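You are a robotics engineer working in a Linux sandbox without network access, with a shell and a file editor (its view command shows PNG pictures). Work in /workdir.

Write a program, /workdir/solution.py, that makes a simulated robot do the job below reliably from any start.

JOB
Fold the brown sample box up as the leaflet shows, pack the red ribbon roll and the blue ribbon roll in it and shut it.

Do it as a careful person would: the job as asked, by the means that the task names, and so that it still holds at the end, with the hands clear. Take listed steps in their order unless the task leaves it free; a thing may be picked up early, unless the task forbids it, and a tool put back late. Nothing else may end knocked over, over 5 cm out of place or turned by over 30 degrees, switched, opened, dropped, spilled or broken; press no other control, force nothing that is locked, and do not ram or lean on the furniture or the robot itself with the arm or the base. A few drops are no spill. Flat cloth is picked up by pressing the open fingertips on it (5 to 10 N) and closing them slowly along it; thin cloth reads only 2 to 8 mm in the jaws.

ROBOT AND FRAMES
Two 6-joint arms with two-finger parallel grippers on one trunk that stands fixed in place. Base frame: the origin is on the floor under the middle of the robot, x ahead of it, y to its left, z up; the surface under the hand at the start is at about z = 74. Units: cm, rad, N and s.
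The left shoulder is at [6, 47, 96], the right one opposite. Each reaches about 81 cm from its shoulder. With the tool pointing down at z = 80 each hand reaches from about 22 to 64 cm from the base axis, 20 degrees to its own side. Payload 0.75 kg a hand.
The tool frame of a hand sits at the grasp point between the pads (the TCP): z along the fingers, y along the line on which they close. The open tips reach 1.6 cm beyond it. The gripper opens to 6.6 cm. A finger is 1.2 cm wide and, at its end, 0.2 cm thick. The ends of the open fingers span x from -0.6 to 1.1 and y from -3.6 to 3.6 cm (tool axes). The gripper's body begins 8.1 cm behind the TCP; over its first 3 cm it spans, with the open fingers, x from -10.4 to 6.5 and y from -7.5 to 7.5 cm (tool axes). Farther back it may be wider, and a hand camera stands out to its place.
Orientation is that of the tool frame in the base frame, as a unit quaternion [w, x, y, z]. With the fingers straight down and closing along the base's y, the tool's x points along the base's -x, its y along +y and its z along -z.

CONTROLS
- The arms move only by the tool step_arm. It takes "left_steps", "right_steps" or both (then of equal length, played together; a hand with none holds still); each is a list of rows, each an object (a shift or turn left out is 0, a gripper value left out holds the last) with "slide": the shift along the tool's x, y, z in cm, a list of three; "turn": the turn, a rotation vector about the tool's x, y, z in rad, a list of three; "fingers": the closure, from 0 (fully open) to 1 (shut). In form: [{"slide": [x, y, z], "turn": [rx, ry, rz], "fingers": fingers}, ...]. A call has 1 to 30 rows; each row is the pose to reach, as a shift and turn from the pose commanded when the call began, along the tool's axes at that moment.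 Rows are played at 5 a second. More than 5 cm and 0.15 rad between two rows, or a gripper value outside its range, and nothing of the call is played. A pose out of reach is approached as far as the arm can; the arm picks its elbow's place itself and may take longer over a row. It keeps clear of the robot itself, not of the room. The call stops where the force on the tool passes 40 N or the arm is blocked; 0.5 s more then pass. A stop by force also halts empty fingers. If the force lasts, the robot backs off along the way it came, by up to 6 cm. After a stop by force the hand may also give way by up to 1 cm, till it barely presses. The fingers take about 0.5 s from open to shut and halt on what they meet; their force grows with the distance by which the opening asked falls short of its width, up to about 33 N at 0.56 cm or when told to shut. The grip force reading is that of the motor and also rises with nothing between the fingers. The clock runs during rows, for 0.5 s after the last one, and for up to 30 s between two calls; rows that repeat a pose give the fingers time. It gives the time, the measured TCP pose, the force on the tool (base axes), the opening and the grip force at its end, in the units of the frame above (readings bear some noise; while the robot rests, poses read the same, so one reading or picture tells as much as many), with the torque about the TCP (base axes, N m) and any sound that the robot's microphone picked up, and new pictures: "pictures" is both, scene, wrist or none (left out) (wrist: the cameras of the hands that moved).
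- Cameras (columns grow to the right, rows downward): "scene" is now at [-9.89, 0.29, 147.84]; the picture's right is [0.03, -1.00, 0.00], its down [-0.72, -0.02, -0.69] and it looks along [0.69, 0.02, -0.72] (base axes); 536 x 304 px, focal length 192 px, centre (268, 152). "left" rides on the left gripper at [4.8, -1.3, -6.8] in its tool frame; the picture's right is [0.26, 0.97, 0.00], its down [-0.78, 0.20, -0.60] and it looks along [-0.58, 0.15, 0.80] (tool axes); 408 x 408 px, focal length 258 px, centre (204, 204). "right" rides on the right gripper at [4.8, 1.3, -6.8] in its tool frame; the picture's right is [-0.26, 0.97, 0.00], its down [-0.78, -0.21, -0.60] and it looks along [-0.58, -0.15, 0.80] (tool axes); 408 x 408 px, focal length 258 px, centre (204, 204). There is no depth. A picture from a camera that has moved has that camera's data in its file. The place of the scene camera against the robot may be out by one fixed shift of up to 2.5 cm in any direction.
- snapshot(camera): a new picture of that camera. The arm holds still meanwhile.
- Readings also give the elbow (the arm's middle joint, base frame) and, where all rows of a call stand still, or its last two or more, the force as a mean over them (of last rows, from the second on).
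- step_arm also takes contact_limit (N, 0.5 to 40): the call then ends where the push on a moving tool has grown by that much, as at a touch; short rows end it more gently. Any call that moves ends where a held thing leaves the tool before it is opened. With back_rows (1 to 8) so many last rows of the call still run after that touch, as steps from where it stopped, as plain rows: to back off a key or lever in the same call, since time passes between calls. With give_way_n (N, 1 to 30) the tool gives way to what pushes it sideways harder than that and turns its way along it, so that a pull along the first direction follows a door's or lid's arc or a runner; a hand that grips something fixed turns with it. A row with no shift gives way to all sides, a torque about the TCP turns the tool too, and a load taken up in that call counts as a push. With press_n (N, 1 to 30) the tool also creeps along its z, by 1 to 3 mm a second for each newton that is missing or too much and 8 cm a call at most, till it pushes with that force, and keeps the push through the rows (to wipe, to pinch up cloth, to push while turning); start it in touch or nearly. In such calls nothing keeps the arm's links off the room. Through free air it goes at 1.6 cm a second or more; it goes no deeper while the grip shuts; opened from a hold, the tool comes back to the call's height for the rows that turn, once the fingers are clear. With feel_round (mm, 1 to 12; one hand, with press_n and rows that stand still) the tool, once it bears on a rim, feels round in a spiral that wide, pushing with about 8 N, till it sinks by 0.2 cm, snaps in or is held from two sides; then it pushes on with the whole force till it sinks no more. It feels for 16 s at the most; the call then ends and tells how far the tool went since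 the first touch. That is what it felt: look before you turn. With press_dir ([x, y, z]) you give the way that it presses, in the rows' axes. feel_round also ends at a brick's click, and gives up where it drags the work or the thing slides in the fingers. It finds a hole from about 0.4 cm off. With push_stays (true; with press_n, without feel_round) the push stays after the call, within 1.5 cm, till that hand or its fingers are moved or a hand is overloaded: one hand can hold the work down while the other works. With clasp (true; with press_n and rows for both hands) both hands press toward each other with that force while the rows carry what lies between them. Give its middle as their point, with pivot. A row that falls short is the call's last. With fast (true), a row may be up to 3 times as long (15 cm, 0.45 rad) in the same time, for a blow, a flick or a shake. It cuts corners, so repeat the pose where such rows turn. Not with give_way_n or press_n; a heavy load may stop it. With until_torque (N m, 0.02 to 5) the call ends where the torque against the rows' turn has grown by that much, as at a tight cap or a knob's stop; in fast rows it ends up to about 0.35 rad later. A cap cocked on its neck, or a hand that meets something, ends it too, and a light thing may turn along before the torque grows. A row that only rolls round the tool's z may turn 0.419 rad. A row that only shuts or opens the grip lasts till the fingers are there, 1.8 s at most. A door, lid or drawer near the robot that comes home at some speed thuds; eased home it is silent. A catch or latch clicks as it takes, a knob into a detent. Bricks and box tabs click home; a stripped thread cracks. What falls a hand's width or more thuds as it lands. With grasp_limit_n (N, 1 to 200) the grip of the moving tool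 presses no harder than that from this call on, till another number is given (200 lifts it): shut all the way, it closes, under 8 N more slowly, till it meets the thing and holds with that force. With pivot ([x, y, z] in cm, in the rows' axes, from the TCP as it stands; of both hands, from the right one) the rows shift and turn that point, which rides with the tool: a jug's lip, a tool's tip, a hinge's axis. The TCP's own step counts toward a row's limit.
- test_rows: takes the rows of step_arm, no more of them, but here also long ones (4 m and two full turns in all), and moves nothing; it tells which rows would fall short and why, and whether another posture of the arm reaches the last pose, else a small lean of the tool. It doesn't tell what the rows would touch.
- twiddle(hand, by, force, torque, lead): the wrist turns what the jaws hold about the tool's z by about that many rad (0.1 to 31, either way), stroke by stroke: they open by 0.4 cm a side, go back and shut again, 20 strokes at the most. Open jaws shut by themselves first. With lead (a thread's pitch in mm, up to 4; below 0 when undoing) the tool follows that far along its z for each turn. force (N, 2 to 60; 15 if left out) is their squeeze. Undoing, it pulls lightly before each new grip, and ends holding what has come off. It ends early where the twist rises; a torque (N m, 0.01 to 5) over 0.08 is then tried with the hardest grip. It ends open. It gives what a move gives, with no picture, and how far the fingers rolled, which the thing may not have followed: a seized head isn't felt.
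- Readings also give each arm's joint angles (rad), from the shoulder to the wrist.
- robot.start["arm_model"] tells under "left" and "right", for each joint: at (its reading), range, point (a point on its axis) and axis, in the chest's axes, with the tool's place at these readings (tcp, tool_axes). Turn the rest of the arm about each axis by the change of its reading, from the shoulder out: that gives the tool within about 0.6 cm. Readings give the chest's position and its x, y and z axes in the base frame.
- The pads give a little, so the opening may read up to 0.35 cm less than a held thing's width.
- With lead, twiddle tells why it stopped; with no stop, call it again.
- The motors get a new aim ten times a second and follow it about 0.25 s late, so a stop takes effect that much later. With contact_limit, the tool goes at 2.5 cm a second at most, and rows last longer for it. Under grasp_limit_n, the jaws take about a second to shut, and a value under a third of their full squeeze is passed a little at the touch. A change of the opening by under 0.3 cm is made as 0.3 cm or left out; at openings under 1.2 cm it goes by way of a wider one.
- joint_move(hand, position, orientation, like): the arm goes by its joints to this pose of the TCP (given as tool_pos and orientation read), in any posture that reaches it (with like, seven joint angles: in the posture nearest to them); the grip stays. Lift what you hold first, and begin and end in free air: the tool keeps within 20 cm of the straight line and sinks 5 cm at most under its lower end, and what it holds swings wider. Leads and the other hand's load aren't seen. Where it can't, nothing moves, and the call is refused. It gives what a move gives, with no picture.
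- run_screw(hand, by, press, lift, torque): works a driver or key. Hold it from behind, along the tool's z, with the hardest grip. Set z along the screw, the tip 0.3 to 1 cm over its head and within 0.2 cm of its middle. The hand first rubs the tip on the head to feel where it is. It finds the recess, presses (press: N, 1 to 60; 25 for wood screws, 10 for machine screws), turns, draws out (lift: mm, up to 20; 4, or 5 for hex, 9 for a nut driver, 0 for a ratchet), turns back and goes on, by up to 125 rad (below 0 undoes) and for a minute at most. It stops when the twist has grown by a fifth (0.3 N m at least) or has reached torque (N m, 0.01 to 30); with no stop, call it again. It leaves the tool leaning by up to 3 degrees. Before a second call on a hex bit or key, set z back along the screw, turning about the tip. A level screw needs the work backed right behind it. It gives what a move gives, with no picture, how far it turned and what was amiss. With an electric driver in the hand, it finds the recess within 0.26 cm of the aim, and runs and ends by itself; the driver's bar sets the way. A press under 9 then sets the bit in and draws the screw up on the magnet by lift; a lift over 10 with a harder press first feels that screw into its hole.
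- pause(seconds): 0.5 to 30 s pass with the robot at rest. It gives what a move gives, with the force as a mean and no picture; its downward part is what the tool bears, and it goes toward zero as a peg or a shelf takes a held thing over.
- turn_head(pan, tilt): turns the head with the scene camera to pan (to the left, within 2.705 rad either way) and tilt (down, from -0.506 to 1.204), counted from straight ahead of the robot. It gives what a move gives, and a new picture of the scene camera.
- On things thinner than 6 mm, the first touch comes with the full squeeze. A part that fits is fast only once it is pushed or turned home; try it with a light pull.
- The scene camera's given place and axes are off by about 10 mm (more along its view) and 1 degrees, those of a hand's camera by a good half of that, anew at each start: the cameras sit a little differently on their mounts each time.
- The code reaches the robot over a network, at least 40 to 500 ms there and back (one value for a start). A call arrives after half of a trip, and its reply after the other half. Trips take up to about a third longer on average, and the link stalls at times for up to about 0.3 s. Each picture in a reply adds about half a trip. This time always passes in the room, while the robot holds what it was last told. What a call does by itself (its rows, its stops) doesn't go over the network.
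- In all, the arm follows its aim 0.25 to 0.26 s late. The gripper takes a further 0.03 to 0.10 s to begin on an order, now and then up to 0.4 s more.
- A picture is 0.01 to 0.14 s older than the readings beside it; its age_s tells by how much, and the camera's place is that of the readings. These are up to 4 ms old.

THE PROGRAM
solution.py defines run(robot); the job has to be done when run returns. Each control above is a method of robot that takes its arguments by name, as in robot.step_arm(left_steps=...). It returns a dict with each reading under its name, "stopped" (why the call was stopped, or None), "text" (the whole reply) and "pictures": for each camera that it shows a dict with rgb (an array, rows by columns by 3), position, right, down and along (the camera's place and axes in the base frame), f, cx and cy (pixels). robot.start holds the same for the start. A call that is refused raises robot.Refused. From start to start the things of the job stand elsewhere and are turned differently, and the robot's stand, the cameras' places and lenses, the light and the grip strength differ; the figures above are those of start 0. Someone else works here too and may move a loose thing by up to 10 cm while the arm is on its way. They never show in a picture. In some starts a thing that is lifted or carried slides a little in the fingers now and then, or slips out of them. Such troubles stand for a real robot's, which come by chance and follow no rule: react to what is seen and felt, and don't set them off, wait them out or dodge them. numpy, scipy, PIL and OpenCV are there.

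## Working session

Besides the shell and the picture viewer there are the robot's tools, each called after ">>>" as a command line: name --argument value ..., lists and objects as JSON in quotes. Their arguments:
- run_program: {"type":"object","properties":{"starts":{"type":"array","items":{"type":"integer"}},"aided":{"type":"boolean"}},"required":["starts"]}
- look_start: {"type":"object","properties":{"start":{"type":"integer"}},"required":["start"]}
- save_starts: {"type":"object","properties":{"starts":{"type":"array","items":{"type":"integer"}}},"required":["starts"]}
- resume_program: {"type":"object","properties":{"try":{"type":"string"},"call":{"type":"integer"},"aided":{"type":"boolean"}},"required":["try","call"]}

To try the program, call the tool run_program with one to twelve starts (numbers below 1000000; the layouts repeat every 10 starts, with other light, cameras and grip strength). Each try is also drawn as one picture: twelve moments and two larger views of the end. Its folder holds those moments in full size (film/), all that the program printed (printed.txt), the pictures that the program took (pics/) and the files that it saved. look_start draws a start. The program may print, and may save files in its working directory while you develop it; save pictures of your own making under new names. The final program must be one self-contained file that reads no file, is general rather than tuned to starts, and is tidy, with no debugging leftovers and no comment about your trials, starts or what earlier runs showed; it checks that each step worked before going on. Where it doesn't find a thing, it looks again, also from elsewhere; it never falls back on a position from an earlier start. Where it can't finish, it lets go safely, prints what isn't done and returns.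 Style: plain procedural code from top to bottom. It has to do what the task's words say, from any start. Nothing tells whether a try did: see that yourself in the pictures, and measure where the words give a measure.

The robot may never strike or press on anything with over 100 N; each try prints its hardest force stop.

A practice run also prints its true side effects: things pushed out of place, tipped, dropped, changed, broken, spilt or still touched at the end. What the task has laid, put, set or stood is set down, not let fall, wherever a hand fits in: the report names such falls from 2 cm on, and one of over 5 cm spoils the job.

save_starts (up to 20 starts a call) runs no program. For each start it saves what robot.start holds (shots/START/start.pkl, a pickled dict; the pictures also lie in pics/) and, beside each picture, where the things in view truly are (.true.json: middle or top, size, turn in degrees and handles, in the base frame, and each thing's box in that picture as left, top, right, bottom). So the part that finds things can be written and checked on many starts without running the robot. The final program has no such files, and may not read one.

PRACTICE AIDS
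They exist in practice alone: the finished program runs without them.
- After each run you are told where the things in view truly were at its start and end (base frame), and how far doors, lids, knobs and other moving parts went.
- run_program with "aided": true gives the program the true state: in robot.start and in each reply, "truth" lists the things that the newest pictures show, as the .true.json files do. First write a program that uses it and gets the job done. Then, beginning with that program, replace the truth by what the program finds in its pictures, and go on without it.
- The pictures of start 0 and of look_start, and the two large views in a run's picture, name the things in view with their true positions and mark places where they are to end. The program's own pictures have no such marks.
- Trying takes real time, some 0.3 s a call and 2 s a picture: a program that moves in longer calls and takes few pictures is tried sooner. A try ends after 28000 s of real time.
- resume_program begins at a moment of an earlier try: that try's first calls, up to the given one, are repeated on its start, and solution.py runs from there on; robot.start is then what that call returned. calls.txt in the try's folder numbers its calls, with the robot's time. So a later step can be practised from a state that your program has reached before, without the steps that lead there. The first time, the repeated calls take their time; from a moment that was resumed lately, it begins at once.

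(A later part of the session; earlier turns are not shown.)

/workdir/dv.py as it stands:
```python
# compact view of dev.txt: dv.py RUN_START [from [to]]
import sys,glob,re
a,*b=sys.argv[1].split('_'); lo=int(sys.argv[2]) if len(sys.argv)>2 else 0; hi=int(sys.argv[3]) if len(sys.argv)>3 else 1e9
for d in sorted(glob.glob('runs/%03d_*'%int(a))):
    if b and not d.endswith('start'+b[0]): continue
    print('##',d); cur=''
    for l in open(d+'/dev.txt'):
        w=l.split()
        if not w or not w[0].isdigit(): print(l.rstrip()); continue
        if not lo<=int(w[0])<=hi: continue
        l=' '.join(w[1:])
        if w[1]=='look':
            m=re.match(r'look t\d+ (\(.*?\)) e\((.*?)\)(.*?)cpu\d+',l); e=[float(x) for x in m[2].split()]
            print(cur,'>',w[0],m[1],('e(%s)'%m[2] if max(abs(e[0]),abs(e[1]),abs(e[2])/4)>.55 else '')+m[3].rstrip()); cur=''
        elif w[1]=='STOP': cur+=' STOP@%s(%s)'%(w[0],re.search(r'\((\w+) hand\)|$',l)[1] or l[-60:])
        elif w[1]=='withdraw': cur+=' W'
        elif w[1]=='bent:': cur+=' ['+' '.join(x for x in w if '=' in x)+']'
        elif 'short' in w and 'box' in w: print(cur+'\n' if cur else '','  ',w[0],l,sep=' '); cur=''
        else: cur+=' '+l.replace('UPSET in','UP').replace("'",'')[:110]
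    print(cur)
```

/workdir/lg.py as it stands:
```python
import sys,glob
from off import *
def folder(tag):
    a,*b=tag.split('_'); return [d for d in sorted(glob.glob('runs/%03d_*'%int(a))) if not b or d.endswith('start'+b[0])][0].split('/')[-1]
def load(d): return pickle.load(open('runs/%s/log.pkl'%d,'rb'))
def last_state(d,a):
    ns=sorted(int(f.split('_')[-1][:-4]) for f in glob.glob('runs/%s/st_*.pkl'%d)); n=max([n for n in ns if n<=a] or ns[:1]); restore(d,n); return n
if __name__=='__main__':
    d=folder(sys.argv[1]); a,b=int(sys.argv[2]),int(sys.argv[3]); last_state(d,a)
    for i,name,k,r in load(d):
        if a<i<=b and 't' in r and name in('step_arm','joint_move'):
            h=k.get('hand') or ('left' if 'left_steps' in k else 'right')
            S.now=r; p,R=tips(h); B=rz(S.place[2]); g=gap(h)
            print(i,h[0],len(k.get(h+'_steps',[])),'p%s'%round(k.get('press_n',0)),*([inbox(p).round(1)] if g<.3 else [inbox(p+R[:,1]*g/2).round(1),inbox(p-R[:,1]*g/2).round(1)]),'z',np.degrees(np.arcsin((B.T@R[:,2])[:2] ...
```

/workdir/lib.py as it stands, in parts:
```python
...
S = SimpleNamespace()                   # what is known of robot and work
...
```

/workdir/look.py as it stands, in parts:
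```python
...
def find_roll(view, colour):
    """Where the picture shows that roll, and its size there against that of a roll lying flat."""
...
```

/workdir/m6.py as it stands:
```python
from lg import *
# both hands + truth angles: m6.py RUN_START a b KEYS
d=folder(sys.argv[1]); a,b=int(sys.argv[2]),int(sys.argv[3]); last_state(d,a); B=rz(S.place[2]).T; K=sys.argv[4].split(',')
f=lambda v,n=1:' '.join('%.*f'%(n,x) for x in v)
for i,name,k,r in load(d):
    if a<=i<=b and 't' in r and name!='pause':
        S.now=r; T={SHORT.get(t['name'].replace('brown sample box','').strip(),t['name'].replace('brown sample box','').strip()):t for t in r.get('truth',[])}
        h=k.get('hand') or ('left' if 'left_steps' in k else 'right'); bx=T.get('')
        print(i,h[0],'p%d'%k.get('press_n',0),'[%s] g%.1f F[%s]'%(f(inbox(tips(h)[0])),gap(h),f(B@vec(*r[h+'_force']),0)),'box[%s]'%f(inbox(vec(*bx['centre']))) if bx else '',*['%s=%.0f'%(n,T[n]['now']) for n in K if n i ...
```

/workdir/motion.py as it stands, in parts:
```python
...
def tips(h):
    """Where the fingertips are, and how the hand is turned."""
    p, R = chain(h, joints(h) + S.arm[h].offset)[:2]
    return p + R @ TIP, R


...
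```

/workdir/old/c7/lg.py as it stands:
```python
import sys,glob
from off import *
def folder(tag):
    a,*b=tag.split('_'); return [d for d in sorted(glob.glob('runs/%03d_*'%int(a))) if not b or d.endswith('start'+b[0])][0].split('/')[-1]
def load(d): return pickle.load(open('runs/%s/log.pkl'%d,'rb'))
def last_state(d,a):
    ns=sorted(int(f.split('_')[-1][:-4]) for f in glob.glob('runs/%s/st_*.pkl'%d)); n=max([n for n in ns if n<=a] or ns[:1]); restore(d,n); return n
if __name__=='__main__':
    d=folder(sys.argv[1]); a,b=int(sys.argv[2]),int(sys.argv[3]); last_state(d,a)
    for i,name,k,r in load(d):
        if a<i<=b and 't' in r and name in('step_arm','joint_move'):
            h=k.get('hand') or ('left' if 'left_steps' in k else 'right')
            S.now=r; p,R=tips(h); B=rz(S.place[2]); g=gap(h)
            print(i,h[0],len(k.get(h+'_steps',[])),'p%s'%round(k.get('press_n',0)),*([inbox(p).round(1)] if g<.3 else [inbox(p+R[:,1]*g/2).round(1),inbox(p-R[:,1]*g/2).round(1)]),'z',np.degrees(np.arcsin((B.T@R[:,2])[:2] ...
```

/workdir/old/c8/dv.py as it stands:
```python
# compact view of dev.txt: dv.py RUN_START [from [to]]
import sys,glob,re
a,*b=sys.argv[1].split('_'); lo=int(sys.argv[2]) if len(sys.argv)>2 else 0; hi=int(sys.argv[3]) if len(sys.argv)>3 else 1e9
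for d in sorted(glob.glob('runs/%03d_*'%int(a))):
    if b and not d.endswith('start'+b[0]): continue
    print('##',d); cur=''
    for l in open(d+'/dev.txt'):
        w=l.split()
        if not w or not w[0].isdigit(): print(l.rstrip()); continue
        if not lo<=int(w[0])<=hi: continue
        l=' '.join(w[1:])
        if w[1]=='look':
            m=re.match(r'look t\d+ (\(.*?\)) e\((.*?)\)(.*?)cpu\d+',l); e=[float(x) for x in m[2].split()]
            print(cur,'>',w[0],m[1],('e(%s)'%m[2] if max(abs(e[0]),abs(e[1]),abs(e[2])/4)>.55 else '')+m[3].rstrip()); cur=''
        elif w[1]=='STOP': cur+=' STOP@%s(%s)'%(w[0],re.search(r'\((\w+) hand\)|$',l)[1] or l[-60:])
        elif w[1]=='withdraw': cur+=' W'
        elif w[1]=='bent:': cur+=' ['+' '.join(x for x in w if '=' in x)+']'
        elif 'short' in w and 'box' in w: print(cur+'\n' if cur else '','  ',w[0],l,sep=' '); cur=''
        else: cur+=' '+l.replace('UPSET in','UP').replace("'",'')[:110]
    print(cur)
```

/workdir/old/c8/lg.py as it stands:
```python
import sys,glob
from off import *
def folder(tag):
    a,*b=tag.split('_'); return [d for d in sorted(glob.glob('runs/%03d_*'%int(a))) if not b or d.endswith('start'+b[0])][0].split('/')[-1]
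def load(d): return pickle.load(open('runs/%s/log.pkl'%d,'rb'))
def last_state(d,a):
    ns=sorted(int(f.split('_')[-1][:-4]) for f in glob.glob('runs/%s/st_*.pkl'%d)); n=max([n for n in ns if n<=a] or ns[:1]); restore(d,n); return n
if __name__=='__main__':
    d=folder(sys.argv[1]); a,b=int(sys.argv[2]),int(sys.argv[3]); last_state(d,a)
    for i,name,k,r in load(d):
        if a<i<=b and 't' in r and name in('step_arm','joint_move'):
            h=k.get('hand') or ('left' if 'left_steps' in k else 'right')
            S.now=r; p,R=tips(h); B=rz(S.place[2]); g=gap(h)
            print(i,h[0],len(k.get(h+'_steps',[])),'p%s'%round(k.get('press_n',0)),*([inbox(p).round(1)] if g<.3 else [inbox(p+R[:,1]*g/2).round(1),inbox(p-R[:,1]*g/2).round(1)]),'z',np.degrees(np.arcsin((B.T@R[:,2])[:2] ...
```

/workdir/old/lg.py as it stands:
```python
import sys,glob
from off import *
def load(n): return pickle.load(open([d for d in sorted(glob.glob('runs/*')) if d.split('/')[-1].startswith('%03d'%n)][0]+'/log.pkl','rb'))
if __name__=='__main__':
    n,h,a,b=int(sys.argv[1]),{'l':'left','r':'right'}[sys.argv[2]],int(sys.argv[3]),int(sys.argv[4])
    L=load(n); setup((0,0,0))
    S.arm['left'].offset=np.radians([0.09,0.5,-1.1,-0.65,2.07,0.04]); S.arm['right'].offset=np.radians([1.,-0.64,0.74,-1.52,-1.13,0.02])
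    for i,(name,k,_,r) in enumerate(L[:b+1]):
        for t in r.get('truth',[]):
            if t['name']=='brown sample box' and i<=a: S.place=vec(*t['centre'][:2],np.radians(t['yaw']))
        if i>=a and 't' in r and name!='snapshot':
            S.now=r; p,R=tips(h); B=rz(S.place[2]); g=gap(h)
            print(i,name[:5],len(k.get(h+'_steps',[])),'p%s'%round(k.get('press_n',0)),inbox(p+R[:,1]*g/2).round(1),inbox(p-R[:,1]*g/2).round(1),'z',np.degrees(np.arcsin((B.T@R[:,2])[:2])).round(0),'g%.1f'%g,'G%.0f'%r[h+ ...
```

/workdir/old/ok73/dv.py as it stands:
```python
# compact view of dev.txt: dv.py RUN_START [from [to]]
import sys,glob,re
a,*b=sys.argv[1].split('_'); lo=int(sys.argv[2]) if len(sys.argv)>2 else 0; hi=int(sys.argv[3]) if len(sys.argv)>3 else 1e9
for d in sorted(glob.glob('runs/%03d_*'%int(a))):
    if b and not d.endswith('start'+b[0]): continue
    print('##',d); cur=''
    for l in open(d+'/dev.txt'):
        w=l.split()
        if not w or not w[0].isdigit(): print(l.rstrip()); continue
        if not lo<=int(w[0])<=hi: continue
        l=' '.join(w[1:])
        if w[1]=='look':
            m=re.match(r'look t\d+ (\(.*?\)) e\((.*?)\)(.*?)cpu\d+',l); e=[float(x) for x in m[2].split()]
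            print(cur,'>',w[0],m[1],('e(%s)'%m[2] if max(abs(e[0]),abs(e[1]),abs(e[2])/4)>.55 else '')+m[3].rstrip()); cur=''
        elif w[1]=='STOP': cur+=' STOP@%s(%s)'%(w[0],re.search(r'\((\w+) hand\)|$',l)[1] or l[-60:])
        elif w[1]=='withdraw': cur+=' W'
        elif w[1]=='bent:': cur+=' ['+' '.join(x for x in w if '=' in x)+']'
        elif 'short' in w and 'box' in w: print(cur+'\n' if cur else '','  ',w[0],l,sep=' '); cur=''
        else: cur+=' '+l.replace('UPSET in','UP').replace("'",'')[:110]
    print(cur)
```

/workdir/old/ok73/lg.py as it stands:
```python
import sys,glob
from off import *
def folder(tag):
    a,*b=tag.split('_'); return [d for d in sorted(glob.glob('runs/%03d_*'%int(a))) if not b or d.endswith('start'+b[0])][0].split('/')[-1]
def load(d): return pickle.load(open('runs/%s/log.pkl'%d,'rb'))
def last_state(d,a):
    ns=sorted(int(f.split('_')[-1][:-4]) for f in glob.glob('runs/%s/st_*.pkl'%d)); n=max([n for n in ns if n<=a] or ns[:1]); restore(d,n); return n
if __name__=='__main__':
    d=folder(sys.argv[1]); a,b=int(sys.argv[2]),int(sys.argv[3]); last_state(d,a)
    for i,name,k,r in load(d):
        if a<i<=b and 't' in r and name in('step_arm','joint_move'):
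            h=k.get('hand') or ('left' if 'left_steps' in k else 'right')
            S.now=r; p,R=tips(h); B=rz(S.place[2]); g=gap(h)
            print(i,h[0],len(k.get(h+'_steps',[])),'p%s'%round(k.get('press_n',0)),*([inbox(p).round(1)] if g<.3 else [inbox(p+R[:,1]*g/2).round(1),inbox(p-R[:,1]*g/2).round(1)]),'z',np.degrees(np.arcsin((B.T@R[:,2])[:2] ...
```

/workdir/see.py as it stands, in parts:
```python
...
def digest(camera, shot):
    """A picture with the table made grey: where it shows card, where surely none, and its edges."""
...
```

```bash
cd /workdir && for s in 3 4; do python dv.py 73_$s | cut -c1-200 | tail -42 | grep -A50 shut_lid; done; ls runs/074_start15 runs/074_start15/film | head -60
```

```text
 shut_lid
    1028 [ 0. 20.8 12.8] short 0.2 r [ 0.1 20.9 12.7] g6.5 [ 1. 1. -5.] box [0.2 0.4] 0 BW=47 LID=18 FL=51
    1030 [-0. 15.2 15. ] short 0.3 r [ 0.1 15.4 14.8] g6.5 [6. 5. 0.] box [0.2 0.4] 0 BW=61 LID=21 FL=51
    1032 [-0. 10.2 14.8] short 0.4 r [-0.1 10.4 14.5] g6.5 [6. 7. 1.] box [0.2 0.4] 0 BW=75 LID=26 FL=51
    1034 [-0. 8.3 11.5] short 0.5 r [-0.4 8.6 11.4] g6.5 [7. 5. 2.] box [0.2 0.5] 0 BW=84 LID=28 FL=51
    1036 [-0. 8.2 8.8] short 0.1 r [0. 8.2 8.8] g6.5 [-1. -2. 3.] box [0.2 0.5] 0 BW=89 LID=29 FL=51
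    1038 [-0. 8. 6.1] short 0.2 r [0. 8.1 6.2] g6.5 [2. 2. 6.] box [0.2 0.5] 0 BW=90 LID=37 FL=51
    1041 [-0. 6.9 6.1] short 0.5 r [-0.4 7.2 6.1] g6.4 [6. 8. 3.] box [-0.2 0.1] 0 BW=90 LID=46 FL=51
    1043 [0. 5.8 6.1] short 0.3 r [-0.2 6. 6.2] g6.5 [6. 8. 2.] box [-0.1 0.2] 0 BW=90 LID=54 FL=51
    1047 [-0. -3.1 19.5] short 0.3 l [-0.2 -3.2 19.3] g5.0 [ 5. -3. 0.] box [ 0.2 -0.3] 0 BW=90 LID=52 FL=51
    1049 [-0. -5.1 16.7] short 0.2 l [ 0.1 -5.1 16.5] g5.0 [-0. 1. 3.] box [ 0.2 -0.4] 0 BW=90 LID=52 FL=51
    1051 [ 0. -6.6 13.6] short 0.3 l [ 0.1 -6.5 13.4] g5.0 [-2. 1. 3.] box [ 0.2 -0.4] 0 BW=90 LID=58 FL=65
    1053 [-0. -6.3 12.9] short 0.2 l [-0.2 -6.3 12.8] g5.0 [-1. -1. 4.] box [ 0.2 -0.4] 0 BW=90 LID=58 FL=76
    1055 [-0. -5.9 12.2] short 0.2 l [-0.2 -5.9 12.1] g4.7 [ 6. -4. 3.] box [ 0.2 -0.4] 0 BW=90 LID=59 FL=88
    1057 [-0. -5.5 11.6] short 0.4 l [-0.3 -5.7 11.5] g4.4 [ 5. -5. 4.] box [ 0.2 -0.4] 0 BW=90 LID=57 FL=100
    1059 [ 0. -5.6 10.1] short 0.3 l [-0. -5.9 10. ] g3.5 [-1. 0. 3.] box [ 0.2 -0.4] 0 BW=90 LID=64 FL=104
    1061 [-0. -6.1 8.2] short 0.3 l [-0.1 -6.4 8.1] g3.1 [ 0. -1. 4.] box [ 0.2 -0.4] 0 BW=90 LID=74 FL=104
    1065 [-0. -6.3 6.6] short 0.5 l [-0.4 -6.6 6.4] g3.1 [-3. -3. 2.] box [ 0.1 -0.4] 0 BW=89 LID=81 FL=102
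    1067 [-0. -6.3 6.7] short 0.3 l [-0.2 -6.4 6.8] g3.1 [ 1. -4. -4.] box [ 0.1 -0.5] 0 BW=88 LID=82 FL=99
    1069 [-0. -6.5 6.6] short 0.1 l [-0. -6.4 6.7] g3.1 [ 6. -6. 3.] box [ 0.2 -0.5] 0 BW=87 LID=85 FL=92
    1072 [-0. -7.5 6.2] short 0.5 l [ 0.4 -7.3 6.1] g5.5 [-8. 6. -2.] box [ 0.2 -0.6] 0 BW=87 LID=85 FL=92
    1074 [-0. -7.5 5.2] short 0.3 l [ 0.2 -7.5 5.3] g5.5 [2. 1. 4.] box [ 0.2 -0.7] 0 BW=87 LID=89 FL=90
    1076 [-0. -7.5 4.1] short 0.2 l [ 0.1 -7.5 4.1] g5.5 [-1. 1. 5.] box [ 0.2 -0.7] 0 BW=88 LID=93 FL=86
 > 1086 (43.0 5.6 180)  LBE=82/90 RBE=81/90 WT=90/81 IW=90/98 BW=88/88 LID=90/94 FL=61/86
 end real 801
 shut_lid
    1099 [ 0. 19.7 13.2] short 0.1 r [-0.1 19.9 13.3] g6.6 [-0. 0. -4.] box [ 0.3 -0.4] 0 BW=42 LID=28 FL=50
    1101 [ 0. 14.1 15.1] short 0.2 r [ 0. 14.3 15. ] g6.6 [7. 6. 1.] box [ 0.3 -0.4] 0 BW=56 LID=32 FL=50
    1103 [-0. 8.3 11.5] short 0.3 r [-0.2 8.5 11.5] g6.6 [6. 8. 2.] box [ 0.3 -0.4] 0 BW=74 LID=40 FL=50
    1105 [-0. 8.2 8.8] short 0.1 r [-0.1 8.2 8.8] g6.6 [ 0. -0. 3.] box [ 0.2 -0.4] 0 BW=76 LID=46 FL=50
    1107 [-0. 8. 6.1] short 0.2 r [-0.1 8. 6.2] g6.6 [-1. -1. 4.] box [ 0.2 -0.4] 0 BW=84 LID=47 FL=50
    1110 [-0. 6.9 6.1] short 0.6 r [-0.5 7.2 6. ] g6.6 [7. 8. 3.] box [ 0.1 -0.6] 0 BW=90 LID=45 FL=50
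    1112 [0. 5.8 6.1] short 0.5 r [-0.3 6.2 6.1] g6.6 [6. 8. 3.] box [ 0.1 -0.6] 0 BW=90 LID=51 FL=50
    1116 [ 0. -2.7 19.6] short 0.2 l [-0.2 -2.6 19.6] g5.0 [ 6. -3. 2.] box [ 0.3 -1. ] 0 BW=90 LID=49 FL=50
    1118 [-0. -4.8 16.8] short 0.2 l [ 0. -4.9 16.6] g5.0 [-1. 1. 3.] box [ 0.3 -1. ] 0 BW=90 LID=49 FL=50
    1120 [-0. -6.3 13.8] short 0.2 l [ 0. -6.2 13.6] g5.0 [-1. 1. 3.] box [ 0.3 -0.9] 0 BW=90 LID=56 FL=65
    1122 [-0. -6.1 13. ] short 0.2 l [ 0. -6.2 12.8] g5.0 [-1. -1. 4.] box [ 0.3 -0.9] 0 BW=90 LID=58 FL=72
    1124 [-0. -5.7 12.2] short 0.2 l [-0.1 -5.7 12.2] g5.0 [ 7. -4. 2.] box [ 0.2 -0.8] 0 BW=90 LID=59 FL=82
    1126 [ 0. -5.2 11.6] short 0.4 l [-0.3 -5.5 11.6] g4.4 [ 6. -4. 3.] box [ 0.1 -0.9] 0 BW=90 LID=59 FL=91
    1128 [ 0. -5.3 10.1] short 0.2 l [-0.1 -5.6 10.1] g3.6 [-1. -1. 4.] box [ 0.1 -0.9] 0 BW=90 LID=64 FL=100
    1130 [-0. -5.9 8.2] short 0.3 l [-0.1 -6.2 8.1] g3.4 [-1. -0. 4.] box [ 0.1 -0.9] 0 BW=90 LID=73 FL=96
    1132 [-0. -6. 6.6] short 0.4 l [-0. -6.3 6.4] g3.1 [ 1. -1. 3.] box [ 0.1 -0.9] 0 BW=89 LID=81 FL=96
    1134 [ 0. -6.1 6.7] short 0.2 l [-0.1 -6.2 6.7] g3.1 [-0. -1. -5.] box [ 0.1 -1. ] 0 BW=88 LID=81 FL=94
    1136 [ 0. -6.3 6.6] short 0.1 l [-0. -6.3 6.7] g3.1 [ 6. -5. 1.] box [ 0.1 -1.1] 0 BW=87 LID=84 FL=92
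    1138 [ 0. -7.4 6.2] short 0.2 l [ 0.1 -7.4 6. ] g5.5 [-7. 5. -3.] box [ 0.2 -1. ] 0 BW=87 LID=85 FL=92
    1140 [ 0. -7.4 5.2] short 0.1 l [ 0. -7.4 5.1] g5.5 [-0. 0. 4.] box [ 0.2 -1. ] 0 BW=87 LID=88 FL=90
    1142 [ 0. -7.4 4.1] short 0.2 l [ 0.1 -7.4 4. ] g5.5 [ 0. -1. 4.] box [ 0.2 -1. ] 0 BW=88 LID=93 FL=87
 > 1152 (43.9 6.4 178)  LBE=81/90 RBE=81/90 WT=90/77 IW=90/102 BW=86/88 LID=91/93 FL=59/86
 end real 802
runs/074_start15:
calls.txt
dev.txt
film
film.png
log.pkl
pics
printed.txt
solution.py
st
st_1016.pkl
st_1038.pkl
st_1063.pkl
st_1074.pkl
st_1090.pkl
st_110.pkl
st_1108.pkl
st_1124.pkl
st_1148.pkl
st_1172.pkl
st_1223.pkl
st_1272.pkl
st_1313.pkl
st_135.pkl
st_160.pkl
st_184.pkl
st_200.pkl
st_214.pkl
st_242.pkl
st_269.pkl
st_296.pkl
st_327.pkl
st_343.pkl
st_374.pkl
st_398.pkl
st_412.pkl
st_423.pkl
st_444.pkl
st_465.pkl
st_474.pkl
st_485.pkl
st_506.pkl
st_528.pkl
st_545.pkl
st_554.pkl
st_567.pkl
st_580.pkl
st_591.pkl
st_617.pkl
st_621.pkl
st_634.pkl
st_647.pkl
st_658.pkl
st_714.pkl
st_744.pkl
st_769.pkl
st_78.pkl
st_795.pkl
st_821.pkl
st_837.pkl
```

```bash
cd /workdir && python m6.py 74_10 346 405 FW,WT,IW; sed -n 1,400p runs/074_start10/dev.txt | grep -n "REACH\|look" | sed -n 12,22p | cut -c1-200; ls runs/074_start16/pics | tail -30
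```

```text
347 l p0 [0.0 -15.7 8.8] g6.6 F[6 -5 1] box[-0.1 -0.1 0.2] FW=0 WT=-0 IW=-0  
349 l p0 [0.0 -15.8 1.1] g6.6 F[-2 1 2] box[-0.1 -0.1 0.2] FW=0 WT=-0 IW=-0  
350 l p6 [-0.0 -15.6 0.3] g6.5 F[4 -3 10] box[-0.2 -0.0 0.2] FW=-0 WT=0 IW=-0  
351 l p14 [-0.2 -15.5 0.2] g6.5 F[1 -1 15] box[-0.3 0.1 0.2] FW=-0 WT=1 IW=-0  
352 l p23 [-0.3 -15.4 0.1] g6.5 F[3 -3 24] box[-0.4 0.2 0.2] FW=-0 WT=1 IW=-0  
353 l p23 [-0.3 -15.4 0.1] g6.5 F[6 -5 24] box[-0.4 0.2 0.2] FW=-0 WT=1 IW=-0  
354 l p23 [-0.4 -15.3 0.3] g6.5 F[8 -8 27] box[-0.4 0.2 0.2] FW=-0 WT=1 IW=-0  
355 l p23 [-0.3 -15.4 0.2] g6.5 F[9 -8 27] box[-0.4 0.2 0.2] FW=-0 WT=1 IW=-0  
356 l p23 [-0.4 -15.4 0.3] g6.5 F[12 -10 28] box[-0.4 0.2 0.2] FW=-0 WT=1 IW=-0  
357 l p23 [-0.4 -15.4 0.3] g6.5 F[9 -10 28] box[-0.5 0.3 0.2] FW=-0 WT=1 IW=-0  
358 l p23 [-0.4 -15.4 0.4] g6.5 F[10 -9 28] box[-0.5 0.3 0.2] FW=-0 WT=1 IW=-0  
359 l p23 [-0.4 -15.3 0.4] g6.5 F[12 -10 28] box[-0.5 0.3 0.2] FW=-0 WT=1 IW=-0  
360 l p23 [-0.4 -15.3 0.4] g6.5 F[9 -8 26] box[-0.5 0.3 0.2] FW=-0 WT=1 IW=-0  
361 l p23 [-0.4 -15.4 0.5] g6.5 F[11 -10 30] box[-0.5 0.3 0.2] FW=-0 WT=1 IW=-0  
362 l p23 [-0.4 -15.3 0.5] g6.5 F[12 -10 29] box[-0.5 0.3 0.2] FW=-0 WT=1 IW=-0  
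363 l p23 [-0.4 -15.0 0.5] g5.8 F[9 -9 27] box[-0.4 0.2 0.2] FW=-0 WT=2 IW=0  
364 l p23 [-0.5 -14.9 0.5] g5.8 F[12 -13 30] box[-0.7 0.4 0.2] FW=-0 WT=2 IW=0  
365 l p23 [-0.7 -14.6 0.6] g5.8 F[10 -13 27] box[-1.0 0.7 0.2] FW=-0 WT=2 IW=0  
366 l p23 [-0.8 -14.2 1.2] g5.7 F[9 -13 30] box[-1.4 0.9 0.2] FW=-0 WT=9 IW=10  
367 l p23 [-0.9 -14.2 1.7] g5.1 F[7 -14 27] box[-1.4 1.0 0.2] FW=-0 WT=11 IW=22  
368 l p23 [-1.0 -13.8 2.1] g5.0 F[10 -17 29] box[-1.4 1.0 0.2] FW=-0 WT=7 IW=38  
369 l p23 [-0.9 -13.8 2.1] g5.0 F[3 -11 24] box[-1.3 1.0 0.2] FW=-0 WT=4 IW=41  
370 l p7 [-0.5 -13.9 2.1] g5.0 F[-9 5 12] box[-0.8 1.0 0.2] FW=-0 WT=4 IW=40  
371 l p7 [-0.3 -15.2 0.7] g6.5 F[-4 -0 10] box[-0.7 1.0 0.2] FW=-0 WT=2 IW=18  
372 l p0 [1.4 -15.2 7.2] g6.5 F[0 -0 -4] box[-0.2 1.0 0.2] FW=-0 WT=1 IW=18  
373 l p0 [1.3 -15.3 7.3] g6.5 F[-1 0 -4] box[-0.2 1.0 0.2] FW=-0 WT=1 IW=18  
374 l p0 [12.6 -34.2 23.1] g6.5 F[-5 -1 -2] box[-0.2 1.0 0.2] FW=-0 WT=1 IW=18  
379 l p0 [0.3 -14.4 9.3] g6.5 F[5 -6 1] box[-0.2 1.0 0.2] FW=-0 WT=1 IW=18  
381 l p0 [0.4 -14.6 1.2] g6.5 F[1 -2 3] box[-0.2 1.0 0.2] FW=-0 WT=1 IW=18  
382 l p6 [0.2 -14.4 0.7] g6.5 F[5 -5 8] box[-0.4 1.2 0.2] FW=-0 WT=1 IW=18  
383 l p14 [-0.0 -14.2 0.6] g6.5 F[1 -0 15] box[-0.6 1.3 0.2] FW=-0 WT=1 IW=18  
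384 l p23 [-0.2 -14.1 0.7] g6.5 F[4 -2 23] box[-0.7 1.4 0.2] FW=-0 WT=1 IW=18  
385 l p23 [-0.2 -12.2 0.7] g1.8 F[-2 0 17] box[-1.0 1.4 0.2] FW=-0 WT=14 IW=58  
386 l p23 [-0.1 -12.0 0.6] g0.7 F[12 -12 32] box[-0.9 1.3 0.2] FW=-0 WT=13 IW=77  
387 l p23 [-0.3 -11.9 0.6] g0.7 F[12 -13 29] box[-0.9 1.4 0.2] FW=-0 WT=13 IW=78  
388 l p23 [-0.6 -11.5 0.7] g0.7 F[11 -14 29] box[-1.1 1.8 0.2] FW=-0 WT=13 IW=78  
389 l p23 [-0.8 -11.1 0.7] g0.7 F[9 -15 28] box[-1.3 2.2 0.2] FW=-0 WT=13 IW=78  
390 l p23 [-1.1 -10.6 0.8] g1.2 F[-4 5 1] box[-1.5 2.8 0.2] FW=-0 WT=14 IW=75 STOP 
391 l p23 [-2.0 -9.9 0.9] g0.4 F[10 -12 23] box[-2.5 3.5 0.1] FW=-0 WT=11 IW=94  
392 l p23 [-1.9 -8.5 1.0] g0.5 F[4 -4 20] box[-4.1 4.7 0.2] FW=-0 WT=10 IW=105  
393 l p23 [-1.9 -8.4 1.0] g0.5 F[5 -4 21] box[-4.1 4.7 0.2] FW=-0 WT=10 IW=107  
394 l p23 [-1.9 -8.4 1.0] g0.5 F[4 -5 20] box[-4.1 4.7 0.2] FW=-0 WT=10 IW=107  
395 l p23 [-1.9 -8.4 1.0] g0.5 F[-5 10 19] box[-4.1 4.7 0.2] FW=-0 WT=10 IW=107  
396 l p7 [-1.4 -9.6 0.9] g0.4 F[-6 13 12] box[-3.6 3.6 0.2] FW=-0 WT=8 IW=110  
397 l p7 [-1.4 -12.9 1.0] g6.6 F[-5 7 9] box[-3.6 3.6 0.2] FW=-1 WT=2 IW=62  
398 l p7 [-1.4 -13.9 0.9] g6.6 F[-3 9 8] box[-3.4 2.7 0.2] FW=-2 WT=1 IW=62  
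399 l p0 [-0.5 -17.0 7.4] g6.6 F[-5 6 -4] box[-3.0 0.2 0.2] FW=-1 WT=3 IW=62  
400 l p0 [-0.4 -17.1 7.3] g6.6 F[-4 6 -3] box[-3.0 0.2 0.2] FW=-1 WT=3 IW=62  
401 l p0 [12.6 -34.2 23.1] g6.6 F[-5 -1 -2] box[-3.0 0.2 0.2] FW=-1 WT=3 IW=62  
27:333 look t600 (41.1 -7.0 189) e(-0.1 -0.3 -0) LS=78 RS=87/84 RFE=-7/-7 RBE=-8/-8 cpu4
30:346 look t628 (40.1 -4.7 171) e(-0.1 -0.1 0) RFE=-4/-7 cpu1
32:378 look t687 (40.1 -5.9 173) e(-0.1 -0.2 -0) RFE=-3/-7 cpu1
35:393 REACH left hand out of reach, approached as far as the arm can
36:394 REACH left hand out of reach, approached as far as the arm can
37:395 REACH left hand out of reach, approached as far as the arm can
38:405 look t739 (43.0 -5.6 176) e(0.0 -0.2 -0) RS=61 IW=62/62 cpu2
40:418 look t764 (39.8 -7.9 181) e(-0.1 -0.2 -0) RS=79/79 cpu2
42:429 look t785 (40.3 -8.9 181) e(-0.2 -0.2 1) LS=76/81 cpu1
43:450 look t819 (40.4 -9.1 181) e(-0.2 -0.3 1) RS=75/74 RFE=5/-7 RBE=80/79 cpu1
45:471 look t854 (40.6 -9.2 181) e(-0.1 -0.3 1) LS=72/76 RFE=1/-7 LBE=80/81 cpu1
919_right.json
919_right.png
921_scene.json
921_scene.png
939_scene.json
939_scene.png
940_left.json
940_left.png
941_right.json
941_right.png
943_scene.json
943_scene.png
962_scene.json
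962_scene.png
963_left.json
963_left.png
964_right.json
964_right.png
966_scene.json
966_scene.png
972_scene.json
972_scene.png
978_scene.json
978_scene.png
979_left.json
979_left.png
980_right.json
980_right.png
982_scene.json
982_scene.png
```

```bash
cd /workdir && cat lg.py && cat > /tmp/q.py <<'E'
import sys; sys.path.insert(0,'/workdir')
from lg import *
d=folder('74_16'); L=load(d); last_state(d,1114)
print(S.rolls)
for i,name,k,r in L:
    if 1113<i<1120:
        if 't' in r and 'left_joint angles' in r: S.now=r
        print(i,name,k.get('camera'),k.get('hand'))
        if name=='snapshot' and k['camera']!='scene':
            v=digest(k['camera'],r['pictures'][k['camera']]); print(find_roll(v,'blue'),tips(k['camera']),[ (t['name'],t['centre']) for t in r['truth'] if 'roll' in t['name']])
            cv2.imwrite('v/a.png',r['pictures'][k['camera']]['rgb'][...,::-1]); break
E
python /tmp/q.py
```

```text
import sys,glob
from off import *
def folder(tag):
    a,*b=tag.split('_'); return [d for d in sorted(glob.glob('runs/%03d_*'%int(a))) if not b or d.endswith('start'+b[0])][0].split('/')[-1]
def load(d): return pickle.load(open('runs/%s/log.pkl'%d,'rb'))
def last_state(d,a):
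    ns=sorted(int(f.split('_')[-1][:-4]) for f in glob.glob('runs/%s/st_*.pkl'%d)); n=max([n for n in ns if n<=a] or ns[:1]); restore(d,n); return n
if __name__=='__main__':
    d=folder(sys.argv[1]); a,b=int(sys.argv[2]),int(sys.argv[3]); last_state(d,a)
    for i,name,k,r in load(d):
        if a<i<=b and 't' in r and name in('step_arm','joint_move'):
            h=k.get('hand') or ('left' if 'left_steps' in k else 'right')
            S.now=r; p,R=tips(h); B=rz(S.place[2]); g=gap(h)
            print(i,h[0],len(k.get(h+'_steps',[])),'p%s'%round(k.get('press_n',0)),*([inbox(p).round(1)] if g<.3 else [inbox(p+R[:,1]*g/2).round(1),inbox(p-R[:,1]*g/2).round(1)]),'z',np.degrees(np.arcsin((B.T@R[:,2])[:2])).round(0),'g%.1f'%g,'F',(B.T@vec(*r[h+'_force'])).round(0),*(['M',(B.T@vec(*r[h+'_moment']))[:2].round(2)] if len(sys.argv)>4 else []),'STOP' if r.get('stopped') else '')
{'red': array([41.77, -1.26]), 'blue': array([61.28, -5.99])}
1114 joint_move None right
1115 joint_move None right
1116 snapshot scene None
1117 step_arm None None
1118 snapshot right None
(array([62.7 , -4.25]), 0.4436699830847371) (array([61.5 , -5.57, 84.04]), array([[-0.43, -0.85,  0.31],
       [-0.7 ,  0.53,  0.49],
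       [-0.58, -0.  , -0.82]])) [('ribbon roll', [41.7, -1.6, 75.2]), ('ribbon roll', [61.0, -5.5, 74.9])]
```

View /workdir/v/a.png

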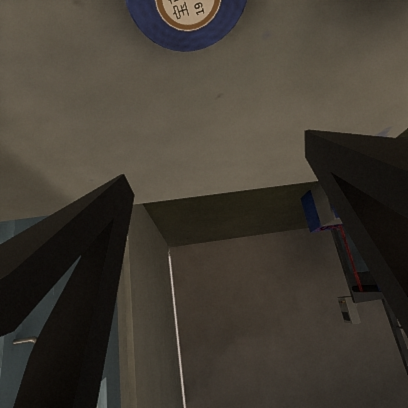

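```bash
cd /workdir && cat see.py; cat lg2.py; for s in 15 16 18 19; do python dv.py 74_$s | grep "inner wall" | cut -c1-200; done;  for s in 3 4; do python dv.py 73_$s | grep "inner wall" | cut -c1-200; done
```

```text
# ---------------------------------------------------------------- matching the box to pictures
# The box's state is one vector: x, y, turn, then the angle of each crease. The cameras' errors are
# another: turn and shift of the scene camera, then turn, shift and joint offsets for each hand.

HINGES = list(PANELS)[1:]
CAMERAS = {'scene': slice(0, 6), 'left': slice(6, 18), 'right': slice(18, 30)}
ERROR_SPREAD = np.array([.02] * 3 + [2.] * 3 + ([.01] * 3 + [.4] * 3 + [.015] * 3 + [.03, .03, .05]) * 2)
WARM = .22          # log of red over blue, halfway from the table to the card


def make_rim():
    """Points along all edges of the panels: the panel's number, the point, and the ways along and out."""
    rim = []
    for k, (name, panel) in enumerate(PANELS.items()):
        for a, b in zip(panel.outline, np.roll(panel.outline, -1, 0)):
            n = int(np.linalg.norm(b - a) / .9) or 1
            for point in np.linspace(a, b, 2 * n + 1)[1::2]:
                tab = name == 'inner wall' and point[1] < -18.4 and 2.5 < abs(point[0]) < 5.9
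                rim.append((k, point - (0, .28 * tab, 0), unit(b - a), np.cross(unit(b - a), UP)))
    return [np.array(column) for column in zip(*rim)]


RIM_PANEL, RIM_POINT, RIM_ALONG, RIM_OUT = make_rim()
CORNERS = np.array([np.pad(p.outline, ((0, 7 - len(p.outline)), (0, 0)), 'edge') for p in PANELS.values()])
SPANS = np.roll(CORNERS, -1, 1) - CORNERS
FENCES = np.dstack([-SPANS[..., 1], SPANS[..., 0], np.cross(CORNERS, SPANS)[..., 2]])


def box_state():
    return np.r_[S.place, [S.angles[name] for name in HINGES]]


def stacked_frames(state):
    R, p = zip(*panel_frames(state[:3], dict(zip(HINGES, state[3:]))).values())
    return np.array(R), np.array(p)


def eye(view, errors=None):
    """A camera's axes and place, corrected."""
    e = (S.errors if errors is None else errors)[CAMERAS[view.camera]]
    if view.camera == 'scene':
        return view.R @ rot(e[:3]), view.p + e[3:]
    tcp, R = chain(view.camera, view.q + e[6:])[:2]
    return R @ view.R @ rot(e[:3]), tcp + R @ (view.p + e[3:6])


def pixels(view, seen):
    """Where points given in the camera's axes show."""
    return view.centre + view.f * seen[..., :2] / np.maximum(seen[..., 2:], 1)


def project(view, points):
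    return pixels(view, (points - view.eye[1]) @ view.eye[0])


def ground(view, uv, height=0.):
    """The points at this height over the table that show at these pixels."""
    ray = np.insert((uv - view.centre) / view.f, 2, 1, -1) @ view.eye[0].T
    return view.eye[1] + ray * (TABLE + height - view.eye[1][2]) / np.minimum(ray[..., 2:], -.01)


def sample(image, uv):
    uv = uv.astype(np.float32)
    return cv2.remap(image, uv[..., 0], uv[..., 1], cv2.INTER_LINEAR)


def robot_mask(view, shape):
    mask = np.zeros(shape, np.uint8)
    for h in HANDS:
        q = joints(h) + S.arm[h].offset
        points = chain(h, q)[2]
        upper = np.c_[np.linspace(points[2], points[1], 9), np.full(9, 4.)]
        fore = np.c_[np.linspace(points[2], points[3], 9), np.full(9, 3.5)]
        balls = np.vstack([arm_balls(h, q, gap(h)), upper, fore])
        seen = (balls[:, :3] - view.eye[1]) @ view.eye[0]
        for uv, depth, radius in zip(pixels(view, seen), seen[:, 2], balls[:, 3]):
            if depth > radius + 1.5:
                cv2.circle(mask, (int(uv[0]), int(uv[1])), int(view.f * radius / depth), 1, -1)
    return mask > 0


def digest(camera, shot):
    """A picture with the table made grey: where it shows card, where surely none, and its edges."""
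    view = SimpleNamespace(camera=camera, f=shot['f'], centre=vec(shot['cx'], shot['cy']) - .5,
                           R=np.array([shot['right'], shot['down'], shot['along']]).T, p=vec(*shot['position']))
    if camera != 'scene':
        view.q = joints(camera)
        tcp, R = chain(camera, view.q)[:2]
        view.R, view.p = R.T @ view.R, R.T @ (view.p - tcp)
    view.eye = eye(view)
    rgb = cv2.GaussianBlur(shot['rgb'].astype(np.float32), (0, 0), .6) + 4
    grid = np.dstack(np.mgrid[:rgb.shape[0], :rgb.shape[1]][::-1])
    view.hidden = hidden = robot_mask(view, rgb.shape[:2]) | (ground(view, grid, DECK[1] - TABLE)[..., 0] < DECK[0] + 1)
    spots = ground(view, grid)
    grey = rgb[~hidden & (np.hypot(spots[..., 0] - 45, spots[..., 1] / 2) < 24) & (rgb[..., 1] > 85)
               & (rgb[..., 0] < 1.43 * rgb[..., 2])]
    if len(grey) > 500:
        S.white[camera] = np.median(grey, 0)
    view.rgb = rgb = rgb / S.white[camera]
    view.warm = np.log(rgb[..., 0] / rgb[..., 2])
    yellow = np.log(rgb[..., 1] / rgb[..., 2]) - .57 * view.warm
    card = (view.warm > WARM) & (np.abs(yellow) < .06 + .15 * view.warm) & (rgb[..., 0] > .27)
    clear = (np.abs(view.warm) <= WARM) & (rgb[..., 1] > .38)
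    view.card = (card * 1. - clear).astype(np.float32) * ~hidden
    view.stray = cv2.dilate(((rgb[..., 0] < .2) | hidden).astype(np.float32), np.ones((5, 5)))
    shade = np.log(rgb[..., 1])
    gx, gy = (cv2.Sobel(shade, -1, *d, scale=.125) for d in ((1, 0), (0, 1)))
    view.edges = cv2.GaussianBlur(np.dstack([gx * gx, 2 * gx * gy, gy * gy]), (0, 0), .8)
    view.scale = view.f / np.linalg.norm(view.eye[1] - vec(42, 0, TABLE))
    return view


def picture(camera):
    return digest(camera, call('snapshot', camera=camera)['pictures'][camera])


def silhouette(view, frames):
    R, p = frames
    mask = np.zeros(view.card.shape, np.uint8)
    for corners in project(view, CORNERS @ R.transpose(0, 2, 1) + p[:, None]):
        cv2.fillConvexPoly(mask, (16 * corners).astype(np.int32), 1, shift=4)
    return mask


def nearest_hits(rays, R, p):
    """The panel that each ray meets first and at what multiple of the ray; all in the camera's axes."""
    local, origin = rays @ R, -np.einsum('ki,kij->kj', p, R)
    t = (CARD / 2 - origin[:, 2:]) / (local[..., 2] + 1e-9)
    hits = origin[:, None] + t[..., None] * local
    hits[..., 2] = 1
    t[(t < 0) | ((FENCES @ hits.transpose(0, 2, 1)).min(1) < -1e-6)] = np.inf
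    return t.argmin(0), t.min(0)


def visible_edges(view, frames):
    """The edge points that should show: against the table, or against card that faces another way."""
    R, p = view.eye[0].T @ frames[0], (frames[1] - view.eye[1]) @ view.eye[0]
    own = R[RIM_PANEL]
    point, along, out = (np.einsum('nij,nj->ni', own, v) for v in (RIM_POINT, RIM_ALONG, RIM_OUT))
    point += p[RIM_PANEL]
    far = np.linalg.norm(point, axis=1)
    across = np.cross(point, along)
    length = np.linalg.norm(across, axis=1) + 1e-9
    across *= (np.sign((across * out).sum(1)) / length)[:, None]
    face = np.sign((across * own[..., 2]).sum(1)) * CARD / 2
    panel, t = nearest_hits(np.vstack([point + .5 * across, point - .02 * across]), R, p)
    beyond, (depth, before) = panel[:len(point)], (t.reshape(2, -1) - 1) * far
    normal = across[:, :2] / (np.linalg.norm(across[:, :2], axis=1, keepdims=True) + 1e-9)
    outer = np.isinf(depth)
    inner = ~outer & (depth > -.8) & (np.abs((R[beyond, :, 2] * own[..., 2]).sum(1)) < .87)
    shown = (outer | inner) & (before > -.5) & (point[:, 2] > 5)
    face *= outer
    uv = pixels(view, point + face[:, None] * own[..., 2])
    return SimpleNamespace(panel=RIM_PANEL[shown], point=(RIM_POINT + face[:, None] * UP)[shown], uv=uv[shown],
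                           normal=normal[shown], outer=outer[shown], length=(length / far)[shown])


def edge_strength(view, uv, normal):
    x, y = normal[..., 0], normal[..., 1]
    energy = (sample(view.edges, uv) * np.stack([x * x, x * y, y * y], -1)).sum(-1)
    return np.sqrt(np.maximum(energy, 0))


def agreement(views, state):
    """How well a state fits the pictures, in square cm of card."""
    frames, total = stacked_frames(state), 0
    for view in views:
        total += cv2.sumElems(view.card * silhouette(view, frames))[0] / view.scale ** 2
        edges = visible_edges(view, frames)
        if len(edges.uv):
            strength = np.minimum(edge_strength(view, edges.uv[None], edges.normal[None])[0] / .06, 1) - .45
            seen = (sample(view.stray, edges.uv[None])[0] < .5) * np.abs(sample(view.card, edges.uv[None])[0])
            total += (strength * seen * edges.length)[~edges.outer].sum()
    return total


def align(view, state):
    """The shift in the picture at which the box's outline fits best, and how well."""
    mask = silhouette(view, stacked_frames(state))
    x, y, w, h = cv2.boundingRect(mask)
    if w * h == 0:
        return 0, np.zeros(2)
    reach = 50
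    field = np.pad(view.card, reach)[y:y + h + 2 * reach, x:x + w + 2 * reach]
    fits = cv2.matchTemplate(field, mask[y:y + h, x:x + w].astype(np.float32), cv2.TM_CCORR)
    _, best, _, where = cv2.minMaxLoc(fits)
    return best, vec(*where) - reach


def measure_edges(view, frames, reach, shift):
    """For each edge point, the nearest such edge in the picture."""
    edges = visible_edges(view, frames)
    if not len(edges.uv):
        return edges
    steps = np.arange(-reach - 2.5, reach + 2.6, .5)
    uv = edges.uv[:, None] + shift + edges.normal[:, None] * steps[:, None]
    warm, card = sample(view.warm, uv) - WARM, sample(view.card, uv)
    strength = edge_strength(view, uv, edges.normal[:, None])
    before, here, after = strength[:, 4:-6], strength[:, 5:-5], strength[:, 6:-4]
    crossing = (warm[:, 5:-5] > 0) & (warm[:, 6:-4] <= 0) & (card[:, 2:-8] > .5) & (card[:, 10:] < -.5)
    peak = ((here > before) & (here >= after) & (here > np.maximum(.03, .6 * here.max(1, keepdims=True)))
            & (sample(view.stray, uv)[:, 5:-5] < .5) & (card[:, :-10] + card[:, 10:] > .5))
    outer = edges.outer[:, None]
    part = np.where(outer, warm[:, 5:-5] / (warm[:, 5:-5] - warm[:, 6:-4] + 1e-9),
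                    (before - after) / 2 / (before - 2 * here + after - 1e-9))
    offsets = np.where(np.where(outer, crossing, peak), steps[5:-5] + .5 * part, np.inf)
    offset = offsets[np.arange(len(offsets)), np.abs(offsets).argmin(1)]
    found = np.isfinite(offset)
    edges.uv = edges.uv + shift + edges.normal * np.where(found, offset, 0)[:, None]
    return SimpleNamespace(**{key: value[found] for key, value in vars(edges).items()})


def improve(residuals, z):
    """One Gauss-Newton step, and the weight that the data give the result."""
    now = residuals(z)
    slopes = np.array([residuals(z + step) - now for step in 1e-4 * np.eye(len(z))]).T / 1e-4
    return z - np.linalg.lstsq(slopes, now, rcond=None)[0], slopes.T @ slopes


def refine(views, state, spread, reaches, calibrating=False, shifts=None):
    """Least squares on the edges. Returns the state and the median miss in pixels."""
    free, first, old = spread > 0, state, S.errors
    count, z = free.sum(), np.zeros(free.sum() + calibrating * len(old))

    def unpack(z):
        state = first.copy()
        state[free] += z[:count] * spread[free]
        return state, old + z[count:] * ERROR_SPREAD if calibrating else old

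    def misses(z):
        state, errors = unpack(z)
        R, p = stacked_frames(state)
        for view, edges in found:
            axes, place = eye(view, errors) if calibrating else view.eye
            points = np.einsum('nij,nj->ni', R[edges.panel], edges.point) + p[edges.panel]
            yield ((pixels(view, (points - place) @ axes) - edges.uv) * edges.normal).sum(1)

    def residuals(z):
        return np.concatenate([z[:count], S.known @ z[count:] if calibrating else [], weights * np.concatenate(list(misses(z)))])

    for reach in reaches:
        state, S.errors = unpack(z)
        found = []
        for k, view in enumerate(views):
            view.eye = eye(view)
            found.append((view, measure_edges(view, stacked_frames(state), max(2, round(reach * view.scale)),
                                              shifts[k] if shifts else 0)))
        shifts = None
        trust = np.concatenate([np.where(e.outer, 1, .5) * e.length / (.6 + .15 * v.scale) for v, e in found])
        width = np.concatenate([np.full(len(e.uv), .3 + reach * v.scale / 4) for v, e in found])
        for _ in range(3):
            miss = np.concatenate(list(misses(z)))
            weights = trust / np.sqrt(1 + (miss / (width + np.median(np.abs(miss)))) ** 2)
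            z, weight = improve(residuals, z)
    state, S.errors = unpack(z)
    for view in views:
        view.eye = eye(view)
    covariance = np.linalg.inv(weight)
    if calibrating:
        S.known = np.linalg.cholesky(np.linalg.inv(covariance[count:, count:])).T
    return state, np.median(np.abs(miss))


def search(view, state, turns):
    """The best place for the box, far and wide, in one picture."""
    best, choice = -np.inf, state
    for turn in turns:
        trial = state.copy()
        trial[2] += np.radians(turn)
        for _ in range(3):
            score, shift = align(view, trial)
            middle = vec(*trial[:2], TABLE)
            trial[:2] = ground(view, project(view, middle) + shift)[:2]
        if score > best:
            best, choice = score, trial
    return choice
from lg import *
# compact stroke view: outer-inner height (mm, along roll), gap, moment, inner x
d=folder(sys.argv[1]); L=load(d)
lines=[l.split() for l in open('runs/%s/dev.txt'%d)]
for j,l in enumerate(lines):
    if l[1]=='stroke':
        name=' '.join(x for x in l[2:] if not x.isdigit()); rest=lines[j+1:]
        a=int(l[0])
        if rest[0][1]=='drag': a=int(rest[1][0]); rest=rest[2:]
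        e=[x for x in rest if x[1]=='look'][0]; b=int(e[0])
        if len(sys.argv)>2 and str(a) not in sys.argv[2:]: continue
        last_state(d,a); crease,out,axis=crease_of('wall top' if name=='inner wall' else name); row=[]
        for i,n,k,r in L:
            if a<i<=b and n=='step_arm' and k.get('press_n',0)>20:
                h='left' if 'left_steps' in k else 'right'; S.now=r; p,R=tips(h); g=gap(h); c=R[:,1]*np.sign(R[:,1]@out)
                row.append('%.1f|%.1f|%.1f|%.1f'%((p-c*g/2-crease)@out,np.degrees(np.arcsin(c[2]/np.cross(axis,out)[2])),g,vec(*r[h+'_moment'])@axis))
        print(a,name,h,'was %.0f'%S.angles[name],'lean %.0f'%np.degrees(np.arcsin(R[:,2]@axis)),'->',*[x for x in e if x.split('=')[0]==SHORT[name]]); print('   ',*row)
 stroke inner wall > 374 (36.0 4.2 156) 
 stroke inner wall > 398 (35.8 4.8 156) 
 stroke inner wall carry [ 37. -17. 3.14] > 416 (36.8 -16.9 180) 
 stroke inner wall > 469 (36.7 -18.6 185) 
 stroke inner wall > 405 (37.2 9.5 151) 
 stroke inner wall > 430 (37.4 9.8 154) 
 stroke inner wall > 362 (37.5 -1.5 158) e(-0.0 0.6 1)
 stroke inner wall > 386 (38.0 -2.1 160) e(0.0 0.6 0)
 stroke inner wall > 371 (33.5 -5.0 170)  IW=17/13
 stroke inner wall > 392 (33.8 -6.9 171) 
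 stroke inner wall > 373 (38.5 1.3 202) 
 stroke inner wall carry [40. 0. 3.14] > 386 (39.9 -0.0 181) 
```

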